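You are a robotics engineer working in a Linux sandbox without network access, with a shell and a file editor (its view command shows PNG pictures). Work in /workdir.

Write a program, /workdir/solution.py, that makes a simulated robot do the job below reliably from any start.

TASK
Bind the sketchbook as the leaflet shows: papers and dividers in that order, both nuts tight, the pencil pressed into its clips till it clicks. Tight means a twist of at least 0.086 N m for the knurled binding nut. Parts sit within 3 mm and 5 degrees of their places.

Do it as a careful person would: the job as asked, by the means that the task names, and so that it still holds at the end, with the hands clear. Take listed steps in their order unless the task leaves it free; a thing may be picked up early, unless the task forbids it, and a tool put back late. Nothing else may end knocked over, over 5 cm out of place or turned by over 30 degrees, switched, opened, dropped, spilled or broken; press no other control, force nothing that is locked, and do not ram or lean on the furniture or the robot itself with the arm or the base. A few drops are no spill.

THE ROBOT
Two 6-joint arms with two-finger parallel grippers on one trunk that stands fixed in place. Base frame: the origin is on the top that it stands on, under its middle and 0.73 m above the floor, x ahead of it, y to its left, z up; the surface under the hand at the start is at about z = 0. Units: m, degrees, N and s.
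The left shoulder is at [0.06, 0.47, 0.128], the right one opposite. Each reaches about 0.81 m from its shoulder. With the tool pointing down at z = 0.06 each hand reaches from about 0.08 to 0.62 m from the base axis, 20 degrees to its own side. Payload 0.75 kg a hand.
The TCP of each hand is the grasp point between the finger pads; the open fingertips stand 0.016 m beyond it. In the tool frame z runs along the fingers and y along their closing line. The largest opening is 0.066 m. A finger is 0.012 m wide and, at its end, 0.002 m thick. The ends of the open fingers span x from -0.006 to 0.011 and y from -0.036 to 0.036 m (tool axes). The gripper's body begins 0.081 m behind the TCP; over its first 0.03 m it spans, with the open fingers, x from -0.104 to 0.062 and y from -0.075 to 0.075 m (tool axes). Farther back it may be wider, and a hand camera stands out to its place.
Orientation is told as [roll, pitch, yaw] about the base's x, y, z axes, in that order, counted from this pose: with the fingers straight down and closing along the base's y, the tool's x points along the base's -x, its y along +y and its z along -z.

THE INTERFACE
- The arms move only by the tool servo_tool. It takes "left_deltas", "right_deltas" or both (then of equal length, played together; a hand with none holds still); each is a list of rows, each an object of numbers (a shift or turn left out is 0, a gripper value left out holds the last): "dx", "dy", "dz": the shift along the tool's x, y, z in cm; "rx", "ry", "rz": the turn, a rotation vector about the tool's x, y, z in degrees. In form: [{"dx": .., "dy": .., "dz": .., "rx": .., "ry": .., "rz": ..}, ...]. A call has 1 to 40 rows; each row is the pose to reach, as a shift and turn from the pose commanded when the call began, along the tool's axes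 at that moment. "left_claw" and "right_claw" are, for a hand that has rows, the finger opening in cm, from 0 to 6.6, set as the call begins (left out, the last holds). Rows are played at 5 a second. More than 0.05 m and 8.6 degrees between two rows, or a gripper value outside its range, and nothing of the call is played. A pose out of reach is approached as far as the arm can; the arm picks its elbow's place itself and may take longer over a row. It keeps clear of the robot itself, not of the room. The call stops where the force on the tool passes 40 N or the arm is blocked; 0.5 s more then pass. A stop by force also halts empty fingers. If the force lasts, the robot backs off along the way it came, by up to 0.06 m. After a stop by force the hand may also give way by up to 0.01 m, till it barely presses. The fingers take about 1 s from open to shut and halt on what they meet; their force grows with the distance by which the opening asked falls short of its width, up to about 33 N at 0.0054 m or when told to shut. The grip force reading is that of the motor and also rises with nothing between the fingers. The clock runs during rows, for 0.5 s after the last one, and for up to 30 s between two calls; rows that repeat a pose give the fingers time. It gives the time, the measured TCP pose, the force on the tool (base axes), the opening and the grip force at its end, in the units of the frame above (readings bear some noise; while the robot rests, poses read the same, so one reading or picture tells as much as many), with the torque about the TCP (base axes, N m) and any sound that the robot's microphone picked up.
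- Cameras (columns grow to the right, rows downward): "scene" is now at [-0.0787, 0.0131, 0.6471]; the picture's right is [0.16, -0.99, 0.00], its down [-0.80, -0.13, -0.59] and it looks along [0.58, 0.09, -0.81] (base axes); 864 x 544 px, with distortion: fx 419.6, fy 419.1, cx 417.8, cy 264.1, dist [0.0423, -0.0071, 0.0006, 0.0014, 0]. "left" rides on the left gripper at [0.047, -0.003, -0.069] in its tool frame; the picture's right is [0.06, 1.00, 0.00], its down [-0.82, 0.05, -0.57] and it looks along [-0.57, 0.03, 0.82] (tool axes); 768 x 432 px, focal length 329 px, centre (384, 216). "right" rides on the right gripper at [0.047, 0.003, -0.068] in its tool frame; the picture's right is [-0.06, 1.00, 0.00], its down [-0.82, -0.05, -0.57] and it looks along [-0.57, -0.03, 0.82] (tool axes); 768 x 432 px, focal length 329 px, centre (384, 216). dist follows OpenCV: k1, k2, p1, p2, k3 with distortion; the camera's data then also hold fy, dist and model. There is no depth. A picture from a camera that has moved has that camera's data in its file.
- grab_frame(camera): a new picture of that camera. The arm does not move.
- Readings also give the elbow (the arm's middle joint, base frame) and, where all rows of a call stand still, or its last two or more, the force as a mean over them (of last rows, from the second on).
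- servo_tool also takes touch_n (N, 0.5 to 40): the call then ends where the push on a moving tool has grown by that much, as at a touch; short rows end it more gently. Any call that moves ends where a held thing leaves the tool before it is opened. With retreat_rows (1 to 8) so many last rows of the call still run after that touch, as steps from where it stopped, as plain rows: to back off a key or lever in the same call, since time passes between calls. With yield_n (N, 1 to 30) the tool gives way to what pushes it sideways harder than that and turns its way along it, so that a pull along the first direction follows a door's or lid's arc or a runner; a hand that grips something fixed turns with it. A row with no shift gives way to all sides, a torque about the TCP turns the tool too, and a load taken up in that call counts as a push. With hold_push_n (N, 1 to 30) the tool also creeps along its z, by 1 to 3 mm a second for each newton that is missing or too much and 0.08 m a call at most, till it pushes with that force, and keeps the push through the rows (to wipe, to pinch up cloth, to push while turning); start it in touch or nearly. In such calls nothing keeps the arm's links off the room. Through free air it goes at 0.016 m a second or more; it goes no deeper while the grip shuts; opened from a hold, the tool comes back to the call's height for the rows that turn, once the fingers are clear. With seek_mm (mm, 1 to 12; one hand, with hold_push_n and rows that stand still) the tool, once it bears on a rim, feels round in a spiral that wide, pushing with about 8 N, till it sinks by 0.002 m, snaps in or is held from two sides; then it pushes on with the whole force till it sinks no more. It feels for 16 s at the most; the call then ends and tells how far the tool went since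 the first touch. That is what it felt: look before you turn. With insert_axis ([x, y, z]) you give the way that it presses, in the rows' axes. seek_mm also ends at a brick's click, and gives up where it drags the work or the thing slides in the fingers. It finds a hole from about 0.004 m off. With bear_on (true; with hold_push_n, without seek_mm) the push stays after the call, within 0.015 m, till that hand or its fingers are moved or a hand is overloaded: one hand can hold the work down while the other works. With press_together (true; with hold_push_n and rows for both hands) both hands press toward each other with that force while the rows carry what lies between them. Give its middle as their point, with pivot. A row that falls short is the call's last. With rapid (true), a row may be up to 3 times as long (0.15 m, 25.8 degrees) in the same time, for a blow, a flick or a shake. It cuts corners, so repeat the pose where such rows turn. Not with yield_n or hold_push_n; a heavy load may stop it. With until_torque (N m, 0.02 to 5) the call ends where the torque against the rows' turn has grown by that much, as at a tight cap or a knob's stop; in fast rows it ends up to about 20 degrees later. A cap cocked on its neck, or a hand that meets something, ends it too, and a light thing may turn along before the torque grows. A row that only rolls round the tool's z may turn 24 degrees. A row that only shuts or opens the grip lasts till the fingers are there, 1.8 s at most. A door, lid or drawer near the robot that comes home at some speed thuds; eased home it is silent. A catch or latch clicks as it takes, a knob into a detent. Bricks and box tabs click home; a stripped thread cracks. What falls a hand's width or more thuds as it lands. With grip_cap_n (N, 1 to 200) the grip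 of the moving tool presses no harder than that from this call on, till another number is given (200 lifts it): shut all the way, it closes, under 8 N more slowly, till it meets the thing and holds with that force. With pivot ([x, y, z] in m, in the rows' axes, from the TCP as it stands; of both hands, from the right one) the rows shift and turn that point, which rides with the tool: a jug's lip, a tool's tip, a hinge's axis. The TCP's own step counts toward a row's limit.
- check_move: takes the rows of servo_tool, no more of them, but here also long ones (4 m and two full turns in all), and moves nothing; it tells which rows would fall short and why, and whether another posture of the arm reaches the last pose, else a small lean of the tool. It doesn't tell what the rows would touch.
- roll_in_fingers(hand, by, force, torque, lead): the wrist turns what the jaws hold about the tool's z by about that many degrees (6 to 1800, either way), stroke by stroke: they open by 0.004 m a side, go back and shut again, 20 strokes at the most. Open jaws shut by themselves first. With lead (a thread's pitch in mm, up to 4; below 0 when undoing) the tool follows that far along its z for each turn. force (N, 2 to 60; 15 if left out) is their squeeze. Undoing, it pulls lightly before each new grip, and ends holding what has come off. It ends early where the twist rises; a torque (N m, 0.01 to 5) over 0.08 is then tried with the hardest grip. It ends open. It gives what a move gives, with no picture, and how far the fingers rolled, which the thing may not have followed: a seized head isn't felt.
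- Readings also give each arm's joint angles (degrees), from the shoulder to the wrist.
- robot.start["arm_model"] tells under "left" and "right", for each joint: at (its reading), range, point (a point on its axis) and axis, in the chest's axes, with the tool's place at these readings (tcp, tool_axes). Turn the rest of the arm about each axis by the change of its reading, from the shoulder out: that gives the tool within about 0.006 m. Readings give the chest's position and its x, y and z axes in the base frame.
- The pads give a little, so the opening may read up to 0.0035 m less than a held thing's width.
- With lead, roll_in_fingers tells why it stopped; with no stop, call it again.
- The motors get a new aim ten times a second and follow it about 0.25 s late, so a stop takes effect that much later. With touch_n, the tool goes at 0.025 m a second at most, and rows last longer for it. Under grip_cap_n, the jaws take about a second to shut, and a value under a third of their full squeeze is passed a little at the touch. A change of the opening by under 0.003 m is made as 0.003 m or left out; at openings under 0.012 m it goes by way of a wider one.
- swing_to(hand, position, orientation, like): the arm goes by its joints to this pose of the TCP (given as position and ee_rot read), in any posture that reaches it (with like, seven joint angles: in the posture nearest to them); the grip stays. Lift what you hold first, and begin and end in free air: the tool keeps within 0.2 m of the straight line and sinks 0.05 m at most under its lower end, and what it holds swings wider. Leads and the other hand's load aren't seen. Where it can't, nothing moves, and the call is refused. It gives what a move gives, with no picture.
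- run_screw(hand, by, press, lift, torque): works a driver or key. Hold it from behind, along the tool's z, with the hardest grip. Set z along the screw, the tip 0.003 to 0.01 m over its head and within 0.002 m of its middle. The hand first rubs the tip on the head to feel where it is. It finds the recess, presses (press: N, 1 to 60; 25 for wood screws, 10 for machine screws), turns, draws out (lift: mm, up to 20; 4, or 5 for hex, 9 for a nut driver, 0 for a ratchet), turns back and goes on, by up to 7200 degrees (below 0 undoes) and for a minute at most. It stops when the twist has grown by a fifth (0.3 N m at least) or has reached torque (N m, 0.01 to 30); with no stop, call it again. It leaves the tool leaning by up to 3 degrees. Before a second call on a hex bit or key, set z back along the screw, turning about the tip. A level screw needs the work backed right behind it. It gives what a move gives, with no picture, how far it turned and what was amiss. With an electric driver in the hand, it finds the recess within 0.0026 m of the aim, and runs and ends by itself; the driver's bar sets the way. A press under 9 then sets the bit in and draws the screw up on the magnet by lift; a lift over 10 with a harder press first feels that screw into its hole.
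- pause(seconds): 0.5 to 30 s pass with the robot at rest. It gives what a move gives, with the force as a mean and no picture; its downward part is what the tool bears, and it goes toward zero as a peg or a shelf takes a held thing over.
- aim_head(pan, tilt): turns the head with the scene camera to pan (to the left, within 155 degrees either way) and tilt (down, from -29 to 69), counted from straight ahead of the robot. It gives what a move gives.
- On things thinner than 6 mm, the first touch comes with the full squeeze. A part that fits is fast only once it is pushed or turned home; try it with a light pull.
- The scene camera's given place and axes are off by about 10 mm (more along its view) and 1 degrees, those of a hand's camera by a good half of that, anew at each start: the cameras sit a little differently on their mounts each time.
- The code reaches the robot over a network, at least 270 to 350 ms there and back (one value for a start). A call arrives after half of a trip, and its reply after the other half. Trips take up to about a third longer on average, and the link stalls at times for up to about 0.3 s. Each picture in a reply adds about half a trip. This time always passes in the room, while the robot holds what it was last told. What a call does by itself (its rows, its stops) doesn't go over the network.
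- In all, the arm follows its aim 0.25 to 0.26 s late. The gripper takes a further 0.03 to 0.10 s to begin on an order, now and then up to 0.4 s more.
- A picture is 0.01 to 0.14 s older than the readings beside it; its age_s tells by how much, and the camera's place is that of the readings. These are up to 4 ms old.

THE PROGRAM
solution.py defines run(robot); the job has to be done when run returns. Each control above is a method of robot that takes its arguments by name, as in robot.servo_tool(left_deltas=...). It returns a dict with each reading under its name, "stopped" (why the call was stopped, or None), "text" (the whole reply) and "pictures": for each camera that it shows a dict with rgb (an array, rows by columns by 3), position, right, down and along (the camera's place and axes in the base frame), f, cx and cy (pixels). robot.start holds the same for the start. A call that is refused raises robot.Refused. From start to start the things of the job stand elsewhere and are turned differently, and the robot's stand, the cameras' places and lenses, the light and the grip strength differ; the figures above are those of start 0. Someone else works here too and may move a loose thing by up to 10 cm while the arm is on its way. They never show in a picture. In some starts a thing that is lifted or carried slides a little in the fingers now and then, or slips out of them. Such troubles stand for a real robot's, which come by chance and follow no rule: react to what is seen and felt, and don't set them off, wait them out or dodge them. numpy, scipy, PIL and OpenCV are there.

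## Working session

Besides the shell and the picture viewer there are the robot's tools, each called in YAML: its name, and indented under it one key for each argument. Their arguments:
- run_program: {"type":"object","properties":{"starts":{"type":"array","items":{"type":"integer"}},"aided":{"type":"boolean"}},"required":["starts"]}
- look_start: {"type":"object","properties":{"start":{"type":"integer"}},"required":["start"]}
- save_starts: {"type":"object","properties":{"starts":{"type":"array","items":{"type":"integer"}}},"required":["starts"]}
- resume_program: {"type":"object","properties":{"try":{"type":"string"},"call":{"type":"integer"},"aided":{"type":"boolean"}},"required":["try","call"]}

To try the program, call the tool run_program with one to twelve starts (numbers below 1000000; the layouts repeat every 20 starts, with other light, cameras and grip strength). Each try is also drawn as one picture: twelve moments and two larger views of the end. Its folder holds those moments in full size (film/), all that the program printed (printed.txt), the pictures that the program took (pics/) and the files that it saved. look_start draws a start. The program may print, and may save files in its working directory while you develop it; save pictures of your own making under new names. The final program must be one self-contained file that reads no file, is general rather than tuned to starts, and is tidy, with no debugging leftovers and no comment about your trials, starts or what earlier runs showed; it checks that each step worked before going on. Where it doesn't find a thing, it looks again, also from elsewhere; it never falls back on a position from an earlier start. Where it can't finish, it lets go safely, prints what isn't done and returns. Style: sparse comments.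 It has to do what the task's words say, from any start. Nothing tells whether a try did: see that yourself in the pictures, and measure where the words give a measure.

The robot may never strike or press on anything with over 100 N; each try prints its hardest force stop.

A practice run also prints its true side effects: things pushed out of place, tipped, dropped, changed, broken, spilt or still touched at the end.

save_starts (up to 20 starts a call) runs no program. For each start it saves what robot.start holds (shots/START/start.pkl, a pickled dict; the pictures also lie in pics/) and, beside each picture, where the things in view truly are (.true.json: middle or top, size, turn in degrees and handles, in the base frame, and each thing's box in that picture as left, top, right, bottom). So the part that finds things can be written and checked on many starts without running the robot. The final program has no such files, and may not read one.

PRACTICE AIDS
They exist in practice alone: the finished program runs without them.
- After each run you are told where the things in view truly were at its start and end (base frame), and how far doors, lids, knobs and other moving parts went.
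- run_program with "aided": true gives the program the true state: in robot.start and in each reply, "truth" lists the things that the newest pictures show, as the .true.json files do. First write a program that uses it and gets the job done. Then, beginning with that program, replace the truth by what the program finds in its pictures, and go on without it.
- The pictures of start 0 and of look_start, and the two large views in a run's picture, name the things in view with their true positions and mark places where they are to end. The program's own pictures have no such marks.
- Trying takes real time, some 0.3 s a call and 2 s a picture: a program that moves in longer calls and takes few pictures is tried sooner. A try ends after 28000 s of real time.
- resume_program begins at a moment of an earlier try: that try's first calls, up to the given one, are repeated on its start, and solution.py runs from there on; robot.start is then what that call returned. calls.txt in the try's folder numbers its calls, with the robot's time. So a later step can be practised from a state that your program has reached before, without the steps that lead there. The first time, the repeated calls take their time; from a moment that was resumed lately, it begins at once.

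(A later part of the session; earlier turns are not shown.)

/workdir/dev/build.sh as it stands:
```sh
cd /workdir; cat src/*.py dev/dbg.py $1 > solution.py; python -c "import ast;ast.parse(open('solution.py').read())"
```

```bash
cd /workdir && for s in 8 15 28 19 39 7; do echo "== $s"; grep -E "inspect|grip|turned|nut held|nut on|sunk|wiggled|sought|nut:|fit|RESYNC|STOP|MARK" runs/041_start$s/log.txt | cut -c1-170 | head -50; done
```

```text
== 8
  99  1.4m #13 MARK laying out the back cover call 44
 133  2.7m #17   inspect 0.72 [235.2 76.2 26.5] 0.00 0.00
 139  2.8m #18   inspect 0.69 [235.9 76.2 26.5] 0.00 0.00
 139  2.8m #19   grip [-60.0 0.00] 0.00 0.00
 168  3.1m #20   nut held 0.96 [-0.15 0.10 10.5] 0.63 0.02
 179  3.3m #22   sunk [-0.23 -0.31 -5.75]
 186  3.4m #22   nut on 0.72 0.95 [169.5 79.0 52.4]
 186  3.4m #23 MARK fitting the left nut call 82
 219  4.6m #27   inspect 0.69 [293.2 20.0 8.50] 0.00 0.00
 226  4.7m #28   inspect 0.71 [293.2 20.0 8.50] 0.00 0.00
 226  4.7m #29   grip [-60.0 0.00] 0.00 0.00
 271  5.4m #30   turned 0.00 0.00 180.00 [0.59 -0.74 -0.76 0.02 0.10 0.02]
 286  5.6m #32   inspect 0.79 [118.9 200.0 8.50] 0.00 0.00
 293  5.7m #33   inspect 0.76 [118.9 200.0 8.50] 0.00 0.00
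 293  5.7m #34   grip [205.0 35.0] -3.11 0.00
 349  6.5m #35   turned 35.00 -40.00 180.00 [1.10 1.84 -0.04 0.59 -0.35 -0.97]
 364  6.7m #37   inspect 0.80 [103.5 184.6 8.50] 0.00 0.00
 370  6.8m #38   inspect 0.77 [103.5 184.6 8.50] 0.00 0.00
 370  6.8m #39   grip [-75.0 0.00] 0.00 0.00
 403  7.2m #40   nut held 0.98 [-0.29 0.07 10.5] 0.99 0.02
 412  7.3m #42   sunk [-0.62 0.31 -4.48]
 414  7.4m #42   wiggled [0.04 -1.02 -4.86]
 422  7.5m #42   nut on 0.65 0.92 [168.3 -30.8 52.4]
 422  7.5m #43 MARK fitting the right nut call 184
== 15
  99  1.4m #13 MARK laying out the back cover call 48
 133  2.5m #17   inspect 0.65 [205.8 171.4 26.5] 0.00 0.00
 140  2.7m #18   inspect 0.64 [205.8 172.1 26.5] 0.00 0.00
 140  2.7m #19   grip [-60.0 0.00] 0.00 0.00
 171  3.1m #20   nut held 0.94 [-0.29 0.02 9.34] 0.80 0.02
 180  3.3m #22   sunk [-0.48 -0.49 -5.22]
 188  3.3m #22   nut on 0.65 0.93 [237.9 82.4 53.2]
 188  3.3m #23 MARK fitting the left nut call 88
 219  4.0m #27   inspect 0.66 [383.0 94.1 4.50] 180.00 0.00
 226  4.1m #28   inspect 0.65 [383.0 94.1 4.50] 180.00 0.00
 226  4.1m #29   grip [-45.0 0.00] 0.00 0.00
 268  4.7m #30   turned 0.00 0.00 180.00 [4.50 0.41 -0.02 0.11 -0.28 0.16]
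 285  4.9m #32   inspect 0.77 [114.5 198.9 8.50] 0.00 0.00
 292  5.1m #33   inspect 0.73 [114.5 198.9 8.50] 0.00 0.00
 292  5.1m #34   grip [245.0 35.0] -3.12 0.00
 331  5.7m #35   turned 35.00 -40.00 180.00 [1.61 2.41 -0.13 0.25 -0.35 -0.26]
 346  5.9m #37   inspect 0.78 [111.2 184.6 8.50] 0.00 0.00
 353  6.0m #38   inspect 0.74 [111.9 184.6 8.50] 0.00 0.00
 353  6.0m #39   grip [-75.0 0.00] 0.00 0.00
 383  6.4m #40   nut held 0.94 [0.38 -0.04 11.1] 0.72 0.02
 394  6.6m #42   sunk [-0.47 -0.90 -4.85]
 401  6.7m #42   nut on 0.62 0.93 [236.3 -26.5 52.1]
 401  6.7m #43 MARK fitting the right nut call 180
== 28
 101  1.5m #13 MARK laying out the back cover call 44
 136  2.7m #17   inspect 0.67 [235.5 76.6 26.5] 0.00 0.00
 143  2.8m #18   inspect 0.66 [235.5 77.3 26.5] 0.00 0.00
 143  2.8m #19   grip [-60.0 0.00] 0.00 0.00
 169  3.1m #20   nut held 1.00 [-0.40 0.05 8.96] 0.28 0.03
 180  3.3m #22   sunk [-0.08 0.12 -5.72]
 187  3.4m #22   nut on 0.71 0.88 [172.3 81.1 52.7]
 187  3.4m #23 MARK fitting the left nut call 80
 221  4.5m #27   inspect 0.59 [292.8 20.2 4.50] 180.00 0.00
 228  4.7m #28   inspect 0.61 [292.8 20.2 4.50] 180.00 0.00
 228  4.7m #29   grip [-60.0 0.00] 0.00 0.00
 262  5.3m #30   turned 0.00 0.00 180.00 [0.23 -0.06 -0.17 0.12 -0.10 -0.23]
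 280  5.5m #32   inspect 0.78 [118.9 200.0 8.50] 0.00 0.00
 287  5.6m #33   inspect 0.74 [119.6 200.0 8.50] 0.00 0.00
 287  5.6m #34   grip [205.0 35.0] -3.11 0.00
 342  6.4m #35   turned 35.00 -40.00 180.00 [2.61 2.37 -0.41 0.48 -0.47 -0.09]
 357  6.6m #37   inspect 0.53 [98.0 185.4 10.9] 51.50 105.00
 364  6.7m #38   inspect 0.75 [96.9 189.2 8.50] 0.00 0.00
 364  6.7m #39   grip [-75.0 0.00] 0.00 0.00
 402  7.2m #40   nut held 0.94 [-1.00 0.05 9.61] 0.43 0.03
 414  7.4m #42   sunk [-0.78 -0.24 -4.76]
 422  7.5m #42   nut on 0.64 0.95 [171.9 -27.3 53.0]
 422  7.5m #43 MARK fitting the right nut call 179
== 19
  94  1.4m #13 MARK laying out the back cover call 46
 129  2.6m #17   inspect 0.76 [113.5 119.2 8.50] 0.00 0.00
 136  2.7m #18   inspect 0.77 [112.8 118.5 8.50] 0.00 0.00
 136  2.7m #19   grip [-75.0 0.00] 0.00 0.00
 174  3.2m #20   nut held 0.98 [-0.85 0.04 9.59] 1.14 0.03
 186  3.4m #22   sunk [0.38 -0.30 -0.38]
 189  3.5m #22   wiggled [0.90 -0.97 -5.36]
 196  3.6m #22   nut on 0.64 0.83 [250.2 70.2 52.5]
 196  3.6m #23 MARK fitting the left nut call 92
 230  4.8m #27   inspect 0.30 [498.1 189.8 28.3] 90.00 -15.00
 236  4.9m #28   inspect 0.20 [503.8 190.8 10.3] 90.00 90.00
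 243  5.0m #29   inspect 0.21 [508.2 107.6 10.3] 90.00 -135.00
 250  5.1m #30   inspect 0.12 [510.3 109.7 10.3] 90.00 45.00
 257  5.2m #31   inspect 0.30 [453.3 126.7 10.3] 90.00 -165.00
 264  5.3m #32   inspect 0.35 [451.2 126.9 10.9] 51.50 -75.00
 276  5.5m #33   inspect 0.39 [450.5 126.9 10.9] 51.50 -60.00
 293  5.7m #34   inspect 0.45 [450.5 126.9 10.9] 51.50 -60.00
 293  5.7m #35   grip [120.0 12.0] 2.98 0.06
 343  6.8m #36   turned 12.00 35.00 -51.50 [0.48 3.00 -0.35 0.62 -0.18 0.10]
 354  7.0m #38   inspect 0.81 [123.3 196.7 8.50] 0.00 0.00
 361  7.1m #39   inspect 0.78 [123.3 196.7 8.50] 0.00 0.00
 361  7.1m #40   grip [-75.0 0.00] 0.00 0.00
 390  7.5m #41   nut held 0.98 [-0.11 -0.07 10.9] 0.85 0.02
 398  7.6m #43   sunk [-0.33 -0.54 -5.22]
 405  7.7m #43   nut on 0.57 0.87 [244.3 -37.5 53.5]
 405  7.7m #44 MARK fitting the right nut call 171
== 39
  93  1.3m #13 MARK laying out the back cover call 44
 129  2.6m #17   inspect 0.80 [107.4 120.1 8.50] 0.00 0.00
 136  2.7m #18   inspect 0.79 [107.4 120.8 8.50] 0.00 0.00
 136  2.7m #19   grip [-75.0 0.00] 0.01 0.00
 170  3.2m #20   nut held 0.98 [-0.54 0.04 10.8] 1.51 0.02
 180  3.3m #22   sunk [-0.01 -0.20 -1.08]
 183  3.4m #22   wiggled [2.05 0.75 -1.56]
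 191  3.5m #22   sought [-0.56 -1.35 -7.59] stopped in row 3 (left hand): it sank and bears again, or is held from two sides; the commanded pose is now the measured one
 200  3.7m #22   nut on 0.67 0.87 [244.3 68.9 51.6]
 200  3.7m #23 MARK fitting the left nut call 87
 234  4.8m #27   inspect 0.37 [333.0 220.0 28.9] 51.50 105.00
 241  4.9m #28   inspect 0.33 [332.2 222.2 26.5] 0.00 0.00
 253  5.0m #29   inspect 0.31 [332.2 222.2 26.5] 0.00 0.00
 270  5.3m #30   inspect 0.32 [332.2 222.2 26.5] 0.00 0.00
 284  5.4m #31   inspect 0.29 [185.1 359.7 10.3] 90.00 -15.00
 290  5.5m #32   inspect 0.25 [186.5 354.8 10.3] 90.00 -90.00
 302  5.7m #33   inspect 0.22 [186.5 355.5 10.3] 90.00 -90.00
 319  5.9m #34   inspect 0.18 [186.5 355.5 10.3] 90.00 -90.00
 333  6.1m #35   inspect 0.35 [445.1 122.6 10.9] 51.50 -75.00
 340  6.2m #36   inspect 0.40 [445.1 122.6 10.9] 51.50 -75.00
 352  6.3m #37   inspect 0.42 [445.1 122.6 10.9] 51.50 -75.00
 369  6.6m #38   inspect 0.47 [445.1 122.6 10.9] 51.50 -75.00
 369  6.6m #39   grip [105.0 25.0] 3.40 0.06
 420  7.4m #40   turned 25.00 35.00 -51.50 [0.18 2.73 -1.33 0.29 -0.09 -0.29]
 431  7.6m #42   inspect 0.80 [117.8 194.5 8.50] 0.00 0.00
 438  7.7m #43   inspect 0.79 [117.8 195.2 8.50] 0.00 0.00
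 438  7.7m #44   grip [-75.0 0.00] 0.00 0.00
 472  8.1m #45   nut held 1.00 [0.16 0.06 10.1] 0.70 0.02
 485  8.3m #47   sunk [1.32 -0.21 1.38]
 488  8.4m #47   wiggled [2.89 -0.71 -3.45]
 496  8.5m #47   nut on 0.69 0.95 [242.9 -42.4 52.4]
 496  8.5m #48 MARK fitting the right nut call 189
== 7
  92  1.3m #13 MARK laying out the back cover call 45
 127  2.6m #17   inspect 0.82 [504.7 115.2 8.50] 0.00 0.00
 134  2.7m #18   inspect 0.85 [504.7 115.2 8.50] 0.00 0.00
 134  2.7m #19   grip [-180.0 6.00] 0.85 0.05
 167  3.2m #20   turned 6.00 6.00 0.00 [0.71 -0.86 -0.12 -0.39 -0.19 -0.16]
 178  3.4m #22   inspect 0.83 [118.9 201.1 8.50] 0.00 0.00
 184  3.5m #23   inspect 0.82 [119.6 201.1 8.50] 0.00 0.00
 184  3.5m #24   grip [-75.0 0.00] 0.00 0.00
 216  3.9m #25   nut held 0.94 [-0.45 -0.19 10.2] 0.79 0.02
 225  4.0m #27   sunk [-0.73 -0.18 -4.34]
 228  4.1m #27   wiggled [-0.13 -0.72 -5.35]
 235  4.2m #27   nut on 0.78 1.00 [156.0 81.4 52.7]
 235  4.2m #28 MARK fitting the left nut call 110
 269  5.2m #32   inspect 0.22 [534.0 146.3 28.9] 51.50 165.00
 276  5.3m #33   inspect 0.22 [533.9 149.4 10.3] 90.00 0.00
 292  5.6m #34   inspect 0.10 [542.6 146.9 28.3] 90.00 15.00
 304  5.7m #35   inspect 0.28 [239.0 272.4 10.3] 90.00 -90.00
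 311  5.8m #36   inspect 0.28 [241.2 279.8 28.3] 90.00 -90.00
 323  6.0m #37   inspect 0.25 [241.2 279.8 28.3] 90.00 90.00
 340  6.2m #38   inspect 0.23 [241.2 279.8 28.3] 90.00 90.00
 353  6.3m #39   inspect 0.39 [279.1 150.3 26.5] 0.00 0.00
 360  6.4m #40   inspect 0.34 [279.8 150.3 26.5] 0.00 0.00
 372  6.6m #41   inspect 0.32 [279.8 150.3 26.5] 0.00 0.00
 390  6.8m #42   inspect 0.32 [279.8 150.3 26.5] 0.00 0.00
 403  7.0m #43   inspect 0.18 [237.1 132.8 28.3] 90.00 180.00
 410  7.1m #44   inspect 0.17 [242.0 131.5 28.9] 51.50 -90.00
 416  7.2m #45   inspect 0.24 [377.2 87.0 28.9] 51.50 45.00
 423  7.3m #46   inspect 0.13 [370.9 87.7 28.9] 51.50 150.00
 450  7.7m #50   inspect 0.84 [198.1 82.6 8.50] 0.00 0.00
 457  7.8m #51   inspect 0.83 [198.1 81.9 8.50] 0.00 0.00
 457  7.8m #52   grip [-30.0 0.00] 0.04 0.00
 487  8.2m #53   nut held 0.96 [0.26 -0.16 10.5] 0.46 0.02
 497  8.4m #55   sunk [-1.08 -0.45 -5.13]
 504  8.5m #55   nut on 0.71 1.00 [154.8 -26.1 52.4]
 504  8.5m #56 MARK fitting the right nut call 192
```

```bash
cd /workdir && cat runs/041_start*/printed.txt | sort | uniq -c; cat src/d_arm.py
```

```text
     12 the sketchbook is bound


JOINTS = [0, 1, 3, 4, 5, 6]
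OPEN = 66 * MM
TIP = 16.5 * MM
ARM_STIFFNESS, WRIST_STIFFNESS = np.array([200, 205, 360]), 10
# One finger in the tool frame, with y counted from its pad: both corners of its tip and a point up each edge.
FINGER = np.array([[8.6, 0.4, 17.4], [-1.2, -0.1, 16.0], [15.6, 18.1, -20.0], [-18.3, 4.7, -30.0]]) * MM


def fingers(opening):
    return [(FINGER + [0, opening / 2, 0]) * [1, side, 1] for side in (1, -1)]


def finger_edges(opening):
    rows = []
    for side, (a, b, c, d) in zip((1, -1), fingers(opening)):
        rows += [line(a, b, EZ, 1.5 * MM), line(a, c, EY * side, 1.5 * MM), line(b, d, -EY * side, 2 * MM)]
    return np.vstack(rows)


class Arm:
    """One arm with its camera. It learns the errors of its joints and makes up for their friction."""

    def __init__(self, robot, side, both):
        self.robot, self.side, self.sign, self.both = robot, side, 1 if side == 'left' else -1, both
        model, chest = robot.start['arm_model'][side], np.array(robot.start['chest position'])
        self.zero = np.radians(model['at'])[JOINTS]
        self.limits = np.radians(model['range'])[JOINTS]
        self.points = np.array(model['point'])[JOINTS] + chest
        self.axes = unit(np.array(model['axis'])[JOINTS])
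        self.home = frame(model['tcp'] + chest, Rotation.from_matrix(np.transpose(model['tool_axes'])).as_matrix())
        self.mount = inv(self.home) @ given_pose(robot.start['pictures'][side])
        self.mount[:3, 3] = np.array([46.8, -2.9 * self.sign, -69]) * MM
        # Six joint offsets, the camera's shift and turn on its mount, and x, y and yaw of a landmark.
        self.errors = np.zeros(15)
        self.doubt = np.diag(np.r_[np.array([1, 0.6, 1, 2.5, 2.5, 2.5]) * DEG, [5 * MM] * 3, [0.6 * DEG] * 3, 0, 0, 0] ** 2)
        self.trim = np.zeros((2, 6))
        self.aim, self.adrift = None, True
        self.source, self.heard = None, ''
        self.base = np.eye(4)
        self.take(robot.start)

    def chain(self, q):
        T, axes, points = self.base, [], []
        for axis, point, angle in zip(self.axes, self.points, q - self.zero):
            axes.append(T[:3, :3] @ axis)
            points.append(apply(T, point))
            R = rot(axis * angle)
            T = T @ frame(point - R @ point, R)
        return T @ self.home, np.array(axes), np.array(points)

    def fk(self, q):
        return self.chain(q)[0]

    def ik(self, goal, q):
        for _ in range(40):
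            T, axes, points = self.chain(q)
            J = np.vstack([np.cross(axes, T[:3, 3] - points).T, axes.T])
            change = np.linalg.solve(J.T @ J + 1e-6 * np.eye(6), J.T @ gap(T, goal))
            q = q + change * min(1, 0.3 / max(np.abs(change).max(), 1e-9))
            if np.abs(change).max() < 1e-5:
                break
        return q

    @property
    def clockwise(self):
        return np.sign(self.axes[5] @ self.home[:3, 2])

    @property
    def tool(self):
        return self.fk(self.q + self.errors[:6])

    def camera(self, q):
        return self.fk(q + self.errors[:6]) @ self.mount @ frame(self.errors[6:9], rot(self.errors[9:12]))

    def solve(self, goal):
        """The joint readings at which the tool is truly at goal, or None."""
        q = self.q + self.errors[:6]
        here, there = (np.arctan2(*(T[:3, 3] - self.points[0])[1::-1]) for T in (self.tool, goal))
        q[0] += wrap(there - here) * self.axes[0, 2]
        q[5] += yaw_of(inv(self.fk(q)) @ goal) * self.clockwise
        q = self.ik(goal, q)
        missed = norm(gap(self.fk(q), goal))
        q = q - self.errors[:6]
        q[5] = wrap(q[5])
        inside = np.all((q > self.limits[:, 0] + 2 * DEG) & (q < self.limits[:, 1] - 2 * DEG))
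        return q if inside and missed < 1e-3 else None

    def take(self, reply):
        self.reply = reply
        R = Rotation.from_euler('xyz', reply[self.side + '_ee_rot'], degrees=True).as_matrix() @ DOWN
        pose = self.base @ frame(reply[self.side + '_position'], R)
        self.q = self.ik(pose, np.radians(reply[self.side + '_joint angles'])[JOINTS])
        self.opening = reply[self.side + '_opening']
        self.heard += str(reply.get('heard', ''))
        if reply.get('heard'): log('HEARD', reply['heard'])  #D

    def slack(self, q):
        """How far each joint's aim must lead it to move it down or up."""
        points = self.chain(q)[2]
        out = norm((points[4] - points[0])[:2])
        return np.array([[-0.15, -0.1 - 4.9 * out, -0.7, -0.15, -0.2, -0.2],
                         [0.15, 0.3 - 1.1 * out, 0.0, 0.15, 0.2, 0.2]]) * DEG + self.trim

    def swing(self, q):
        """Goes by the joints, after which the commanded pose is known exactly."""
        aim = q + self.slack(q)[0] * [0, 1, 1, 0, 0, 0]
        T = inv(self.base) @ self.fk(aim)
        angles = Rotation.from_matrix(T[:3, :3] @ DOWN).as_euler('xyz', degrees=True)
        self.take(self.robot.swing_to(hand=self.side, position=T[:3, 3].tolist(), orientation=angles.tolist(),
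                                      like=np.degrees(np.insert(aim, 2, 0)).tolist()))
        self.aim, self.adrift = aim, False

    def send(self, steps, **options):
        rows = [dict(zip(('dx', 'dy', 'dz', 'rx', 'ry', 'rz'), np.r_[D[:3, 3] * 100, rotvec(D[:3, :3]) / DEG].tolist()))
                for D in steps]
        self.take(self.robot.servo_tool(**{self.side + '_deltas': rows}, **options))

    def play(self, aims, **options):
        path = [self.aim]
        for aim in aims:
            d, turn = gap(self.fk(path[-1]), self.fk(aim)), aim - path[-1]
            n = max(norm(d[:3]) / (45 * MM), norm(d[3:]) / (8 * DEG)) if turn[:5].any() else abs(turn[5]) / (23.5 * DEG)
            path += list(np.linspace(path[-1], aim, int(n) + 2)[1:])
        for i in range(1, len(path), 40):
            base = inv(self.fk(self.aim))
            self.send([base @ self.fk(aim) for aim in path[i:i + 40]], **options)
            self.aim = path[i:i + 40][-1]
            if self.reply['stopped']:
                for arm in self.both:
                    arm.take(self.reply)
                    arm.aim, arm.adrift = arm.q, True
                log('STOP', self.reply['stopped'])  #D
                raise Trouble(f'the {self.side} arm was stopped: {self.reply["stopped"]}')

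    def move(self, *goals, pace=0.035, **options):
        """Goes through these poses in straight lines."""
        q, lead, aims = self.q, self.aim - self.q, []
        for goal in goals:
            end = self.solve(goal)
            if end is None:
                raise Trouble(f'the {self.side} arm cannot reach {np.round(goal[:3, 3], 2)}')
            start, origin = q, self.fk(q + self.errors[:6])[:3, 3]
            n = 1 + int(1.4 * max(norm(goal[:3, 3] - origin) / pace, np.abs(end - start).max() / (8 * DEG)))
            for s in np.sin(np.arange(1, n + 1) / n * np.pi / 2) ** 2:
                seed = start + s * (end - start) + self.errors[:6]
                pose = frame(origin + s * (goal[:3, 3] - origin), self.fk(seed)[:3, :3])
                last, q = q, self.ik(pose, seed) - self.errors[:6]
                lead = np.clip(lead + 25 * (q - last), *self.slack(q))
                aims.append(q + lead)
        self.play(aims + aims[-1:] * 3, **options)
        edges, late = self.slack(q), q - self.q
        for side in (0, 1):
            sliding = (lead == edges[side]) & (np.abs(q - start) > DEG) & (np.abs(late) < 0.6 * DEG)
            self.trim[side] += 0.3 * late * sliding

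    def steps(self, goal, point):
        """Joint changes that take a point of the tool to its place in goal, and how the first three move it.

        The wrist moves in jerks, so it is left alone where it is nearly right.
        """
        q = self.q + self.errors[:6]
        T, axes, points = self.chain(q)
        change = self.ik(goal, q) - q
        change[3:] *= np.abs(change[3:]) > np.array([0.6, 0.7, 0.25]) * DEG
        J = np.cross(axes, apply(T, point) - points).T
        change[:3] = np.linalg.solve(J[:, :3], apply(goal, point) - apply(T, point) - J[:, 3:] @ change[3:])
        return change, J[:, :3]

    def nudge(self, change, rows=2):
        """Pushes the joints that are to move past their friction, and leaves the others where it holds them best."""
        lead, (low, high) = self.aim - self.q, self.slack(self.q)
        push = np.where(change > 0, np.clip(lead, high - 0.05 * DEG, high + 0.3 * DEG),
                        np.clip(lead, low - 0.3 * DEG, low + 0.05 * DEG))
        lead = np.where(change == 0, (low + high) / 2, push)
        self.play([self.q + lead + change * min(1, (k + 1) / max(1, rows - 2)) for k in range(rows)])

    def line_up(self, goal, point=np.zeros(3), tolerance=0.4 * MM, hover=(3.5 * MM, 10 * MM), tries=14):
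        """Holds a point above its place in goal, so that lowering the shoulder alone takes it there."""
        for _ in range(tries):
            change, J = self.steps(goal, point)
            above = -change[1] * J[2, 1]
            change[:3] *= np.abs(change[:3]) * np.linalg.norm(J[:2], axis=0) > tolerance
            change[1] = 0 if hover[0] < above < hover[1] else (np.mean(hover) - above) / J[2, 1]
            if not change.any():
                return True
            self.nudge(change)
        return False

    def sink(self, z, point=np.zeros(3)):
        """Lowers a point of the tool to this height by the shoulder alone."""
        rate = self.steps(self.tool, point)[1][2, 1]
        self.nudge(np.eye(6)[1] * (z - apply(self.tool, point)[2]) / rate, 7)

    def land(self, goal, point=np.zeros(3), tolerance=0.8 * MM, short=MM, above=6 * MM):
        """Comes straight down to goal from just above it."""
        self.move(shifted(goal, EZ * above), pace=0.01)
        self.line_up(goal, point, tolerance, (above / 2, above + 4 * MM), 8)
        z = apply(goal, point)[2]
        for _ in range(3):
            if apply(self.tool, point)[2] > z + short:
                self.sink(z, point)

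    def bearing(self, push):
        """The aim at which the joints stay and the tool presses down with this force."""
        T, axes, points = self.chain(self.q)
        torques = np.cross(axes, T[:3, 3] - points) @ (-EZ * push)
        return self.q + self.slack(self.q).mean(0) + np.r_[torques[:3] / ARM_STIFFNESS, 0, 0, 0]

    def press(self, push):
        self.play(list(np.linspace(self.aim, self.bearing(push), 5)[1:]))

    def wiggle(self):
        """Rocks the wrist round, so that the rim of a hole that sticks on the cone of a post slides down it."""
        round_trip = [np.r_[0, 0, 0, np.cos(t), np.sin(t), 0] * 1.3 * DEG for t in np.arange(9) * np.pi / 4]
        self.play([self.aim + change for change in round_trip] + [self.aim])

    def seek(self):
        """Feels round for a hole under what the hand bears on."""
        self.send([np.eye(4)] * 3, hold_push_n=5, seek_mm=4)
        self.aim, self.adrift = self.bearing(0), True

    def roll(self, angle, opening, pace=23 * DEG, push=0):
        """Sets the fingers, then turns the last joint alone to this angle; gives the torque that it is left with."""
        start = self.bearing(push)
        turning = np.linspace(start, np.r_[start[:5], angle], 2 + int(abs(angle - start[5]) / pace))
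        self.play([self.aim, *turning], **{self.side + '_claw': opening * 100}, grip_cap_n=200)
        return abs(self.aim - self.q)[5] * WRIST_STIFFNESS

    def miss(self, goal, point=np.zeros(3)):
        T = self.tool
        return np.r_[apply(goal, point) - apply(T, point), gap(T, goal)[3:]]

    def grip(self, opening, force=200):
        self.play([self.bearing(0)] * 5, **{self.side + '_claw': opening * 100}, grip_cap_n=force)

    def seize(self, width, force, what):
        """Shuts the fingers on a thing of this width and notes where it can be put back."""
        source = self.tool
        self.grip(0, force)
        log('  seized', what, self.opening * 1e3, self.reply[self.side + '_grasp_force'])  #D
        check(-3.5 * MM < self.opening - width < 2 * MM, f'the fingers missed the {what}')
        self.source = source

    def release(self, opening):
        self.source = None
        self.grip(min(OPEN, opening))

    def resync(self):
        if self.adrift:
            self.swing(self.q)

    def look(self):
        pic = self.robot.grab_frame(camera=self.side)['pictures'][self.side]
        view = View(pic, self.camera(self.q))
        for finger in fingers(self.opening):
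            a, b, c, d = view.pixel(apply(self.tool, finger))
            view.hide(np.array([a, b, a + 8 * (c - a), b + 8 * (d - b)]), flat=True)
        return view

    def update(self, H, miss, noise, gate=np.inf):
        S = H @ self.doubt @ H.T + noise
        if miss @ np.linalg.solve(S, miss) > gate:
            return False
        gain = self.doubt @ H.T @ np.linalg.inv(S)
        self.errors = self.errors + gain @ miss
        self.doubt = self.doubt - gain @ S @ gain.T
        return True

    def find_fingers(self):
        """Learns where the camera sits on the hand from the outline of the open fingers."""
        pic = self.robot.grab_frame(camera=self.side)['pictures'][self.side]
        view, rows = View(pic, self.mount), finger_edges(OPEN)
        light = cv2.GaussianBlur(view.tone[..., 2], (0, 0), 1.7)
        uv = view.pixel(rows[:, :3])
        normal = unit(view.pixel(rows[:, :3] + 1e-4 * rows[:, 3:6]) - uv)[:, ::-1] * [1, -1]
        normal *= np.sign((normal * (view.pixel(rows[:, :3] + 1e-4 * rows[:, 6:]) - uv)).sum(1))[:, None]
        shifts = np.mgrid[-16:17, -16:17, -20:21:4].reshape(3, -1).T * MM @ self.mount[:3, :3].T
        uv = view.pixel(rows[:, :3] + shifts[:, None])
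        contrast = np.clip(sample(light, uv + 4 * normal) - sample(light, uv - 4 * normal), -0.5, 0.5)
        best = shifts[np.argmax(contrast @ (1 + 2 * rows[:, 8]))]
        rows[:, 2] -= TIP
        found = fit(view, lambda eye: rows, frame(best + EZ * TIP), spread(6, 6, 1, 1), (6, 3, 2.5))
        H = np.hstack([np.zeros((6, 6)), camera_effect(view.pose, found.pose), np.zeros((6, 3))])
        noise = np.linalg.inv(found.info + np.eye(6)) + np.diag(spread(0.3, 0.3, 2, 2) ** 2)
        return found.share > 0.6 and self.update(H, gap(found.pose, frame(EZ * TIP)), noise)

    def learn(self, view, found, height, same):
        """Learns from a thing that lies level at a known height; same if it is the one last seen, unmoved."""
        self.doubt[:6, :6] += np.eye(6) * (0.05 * DEG) ** 2
        if not same:
            self.errors[12:] = [*found.pose[:2, 3], yaw_of(found.pose)]
            self.doubt[12:], self.doubt[:, 12:] = 0, 0
            self.doubt[12:, 12:] = np.diag([0.03, 0.03, 0.2]) ** 2
        _, axes, points = self.chain(self.q + self.errors[:6])
        joints = np.vstack([np.cross(axes, found.pose[:3, 3] - points).T, axes.T])
        H = np.hstack([joints, camera_effect(view.pose, found.pose), -np.eye(6)[:, [0, 1, 5]]])
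        noise = np.linalg.inv(found.info + np.eye(6)) + np.diag(spread(0.3, 0.5, 0.3, 0.15) ** 2)
        if not self.update(H, gap(found.pose, flat([*self.errors[12:14], height], self.errors[14])), noise, 40):
            return same and self.learn(view, found, height, False)
        found.pose = self.camera(self.q) @ inv(view.pose) @ found.pose
        view.pose = self.camera(self.q)
        return True


def camera_effect(camera, thing):
    """How a shift and a turn of the camera move the pose at which it sees a thing."""
    R = camera[:3, :3]
    return np.block([[R, np.cross(R.T, thing[:3, 3] - camera[:3, 3]).T], [np.zeros((3, 3)), R]])
```

```bash
cd /workdir && sh dev/build.sh && rm -rf dev/src_042 && cp -r src dev/src_042 && wc -l solution.py
```

```text
1939 solution.py
```

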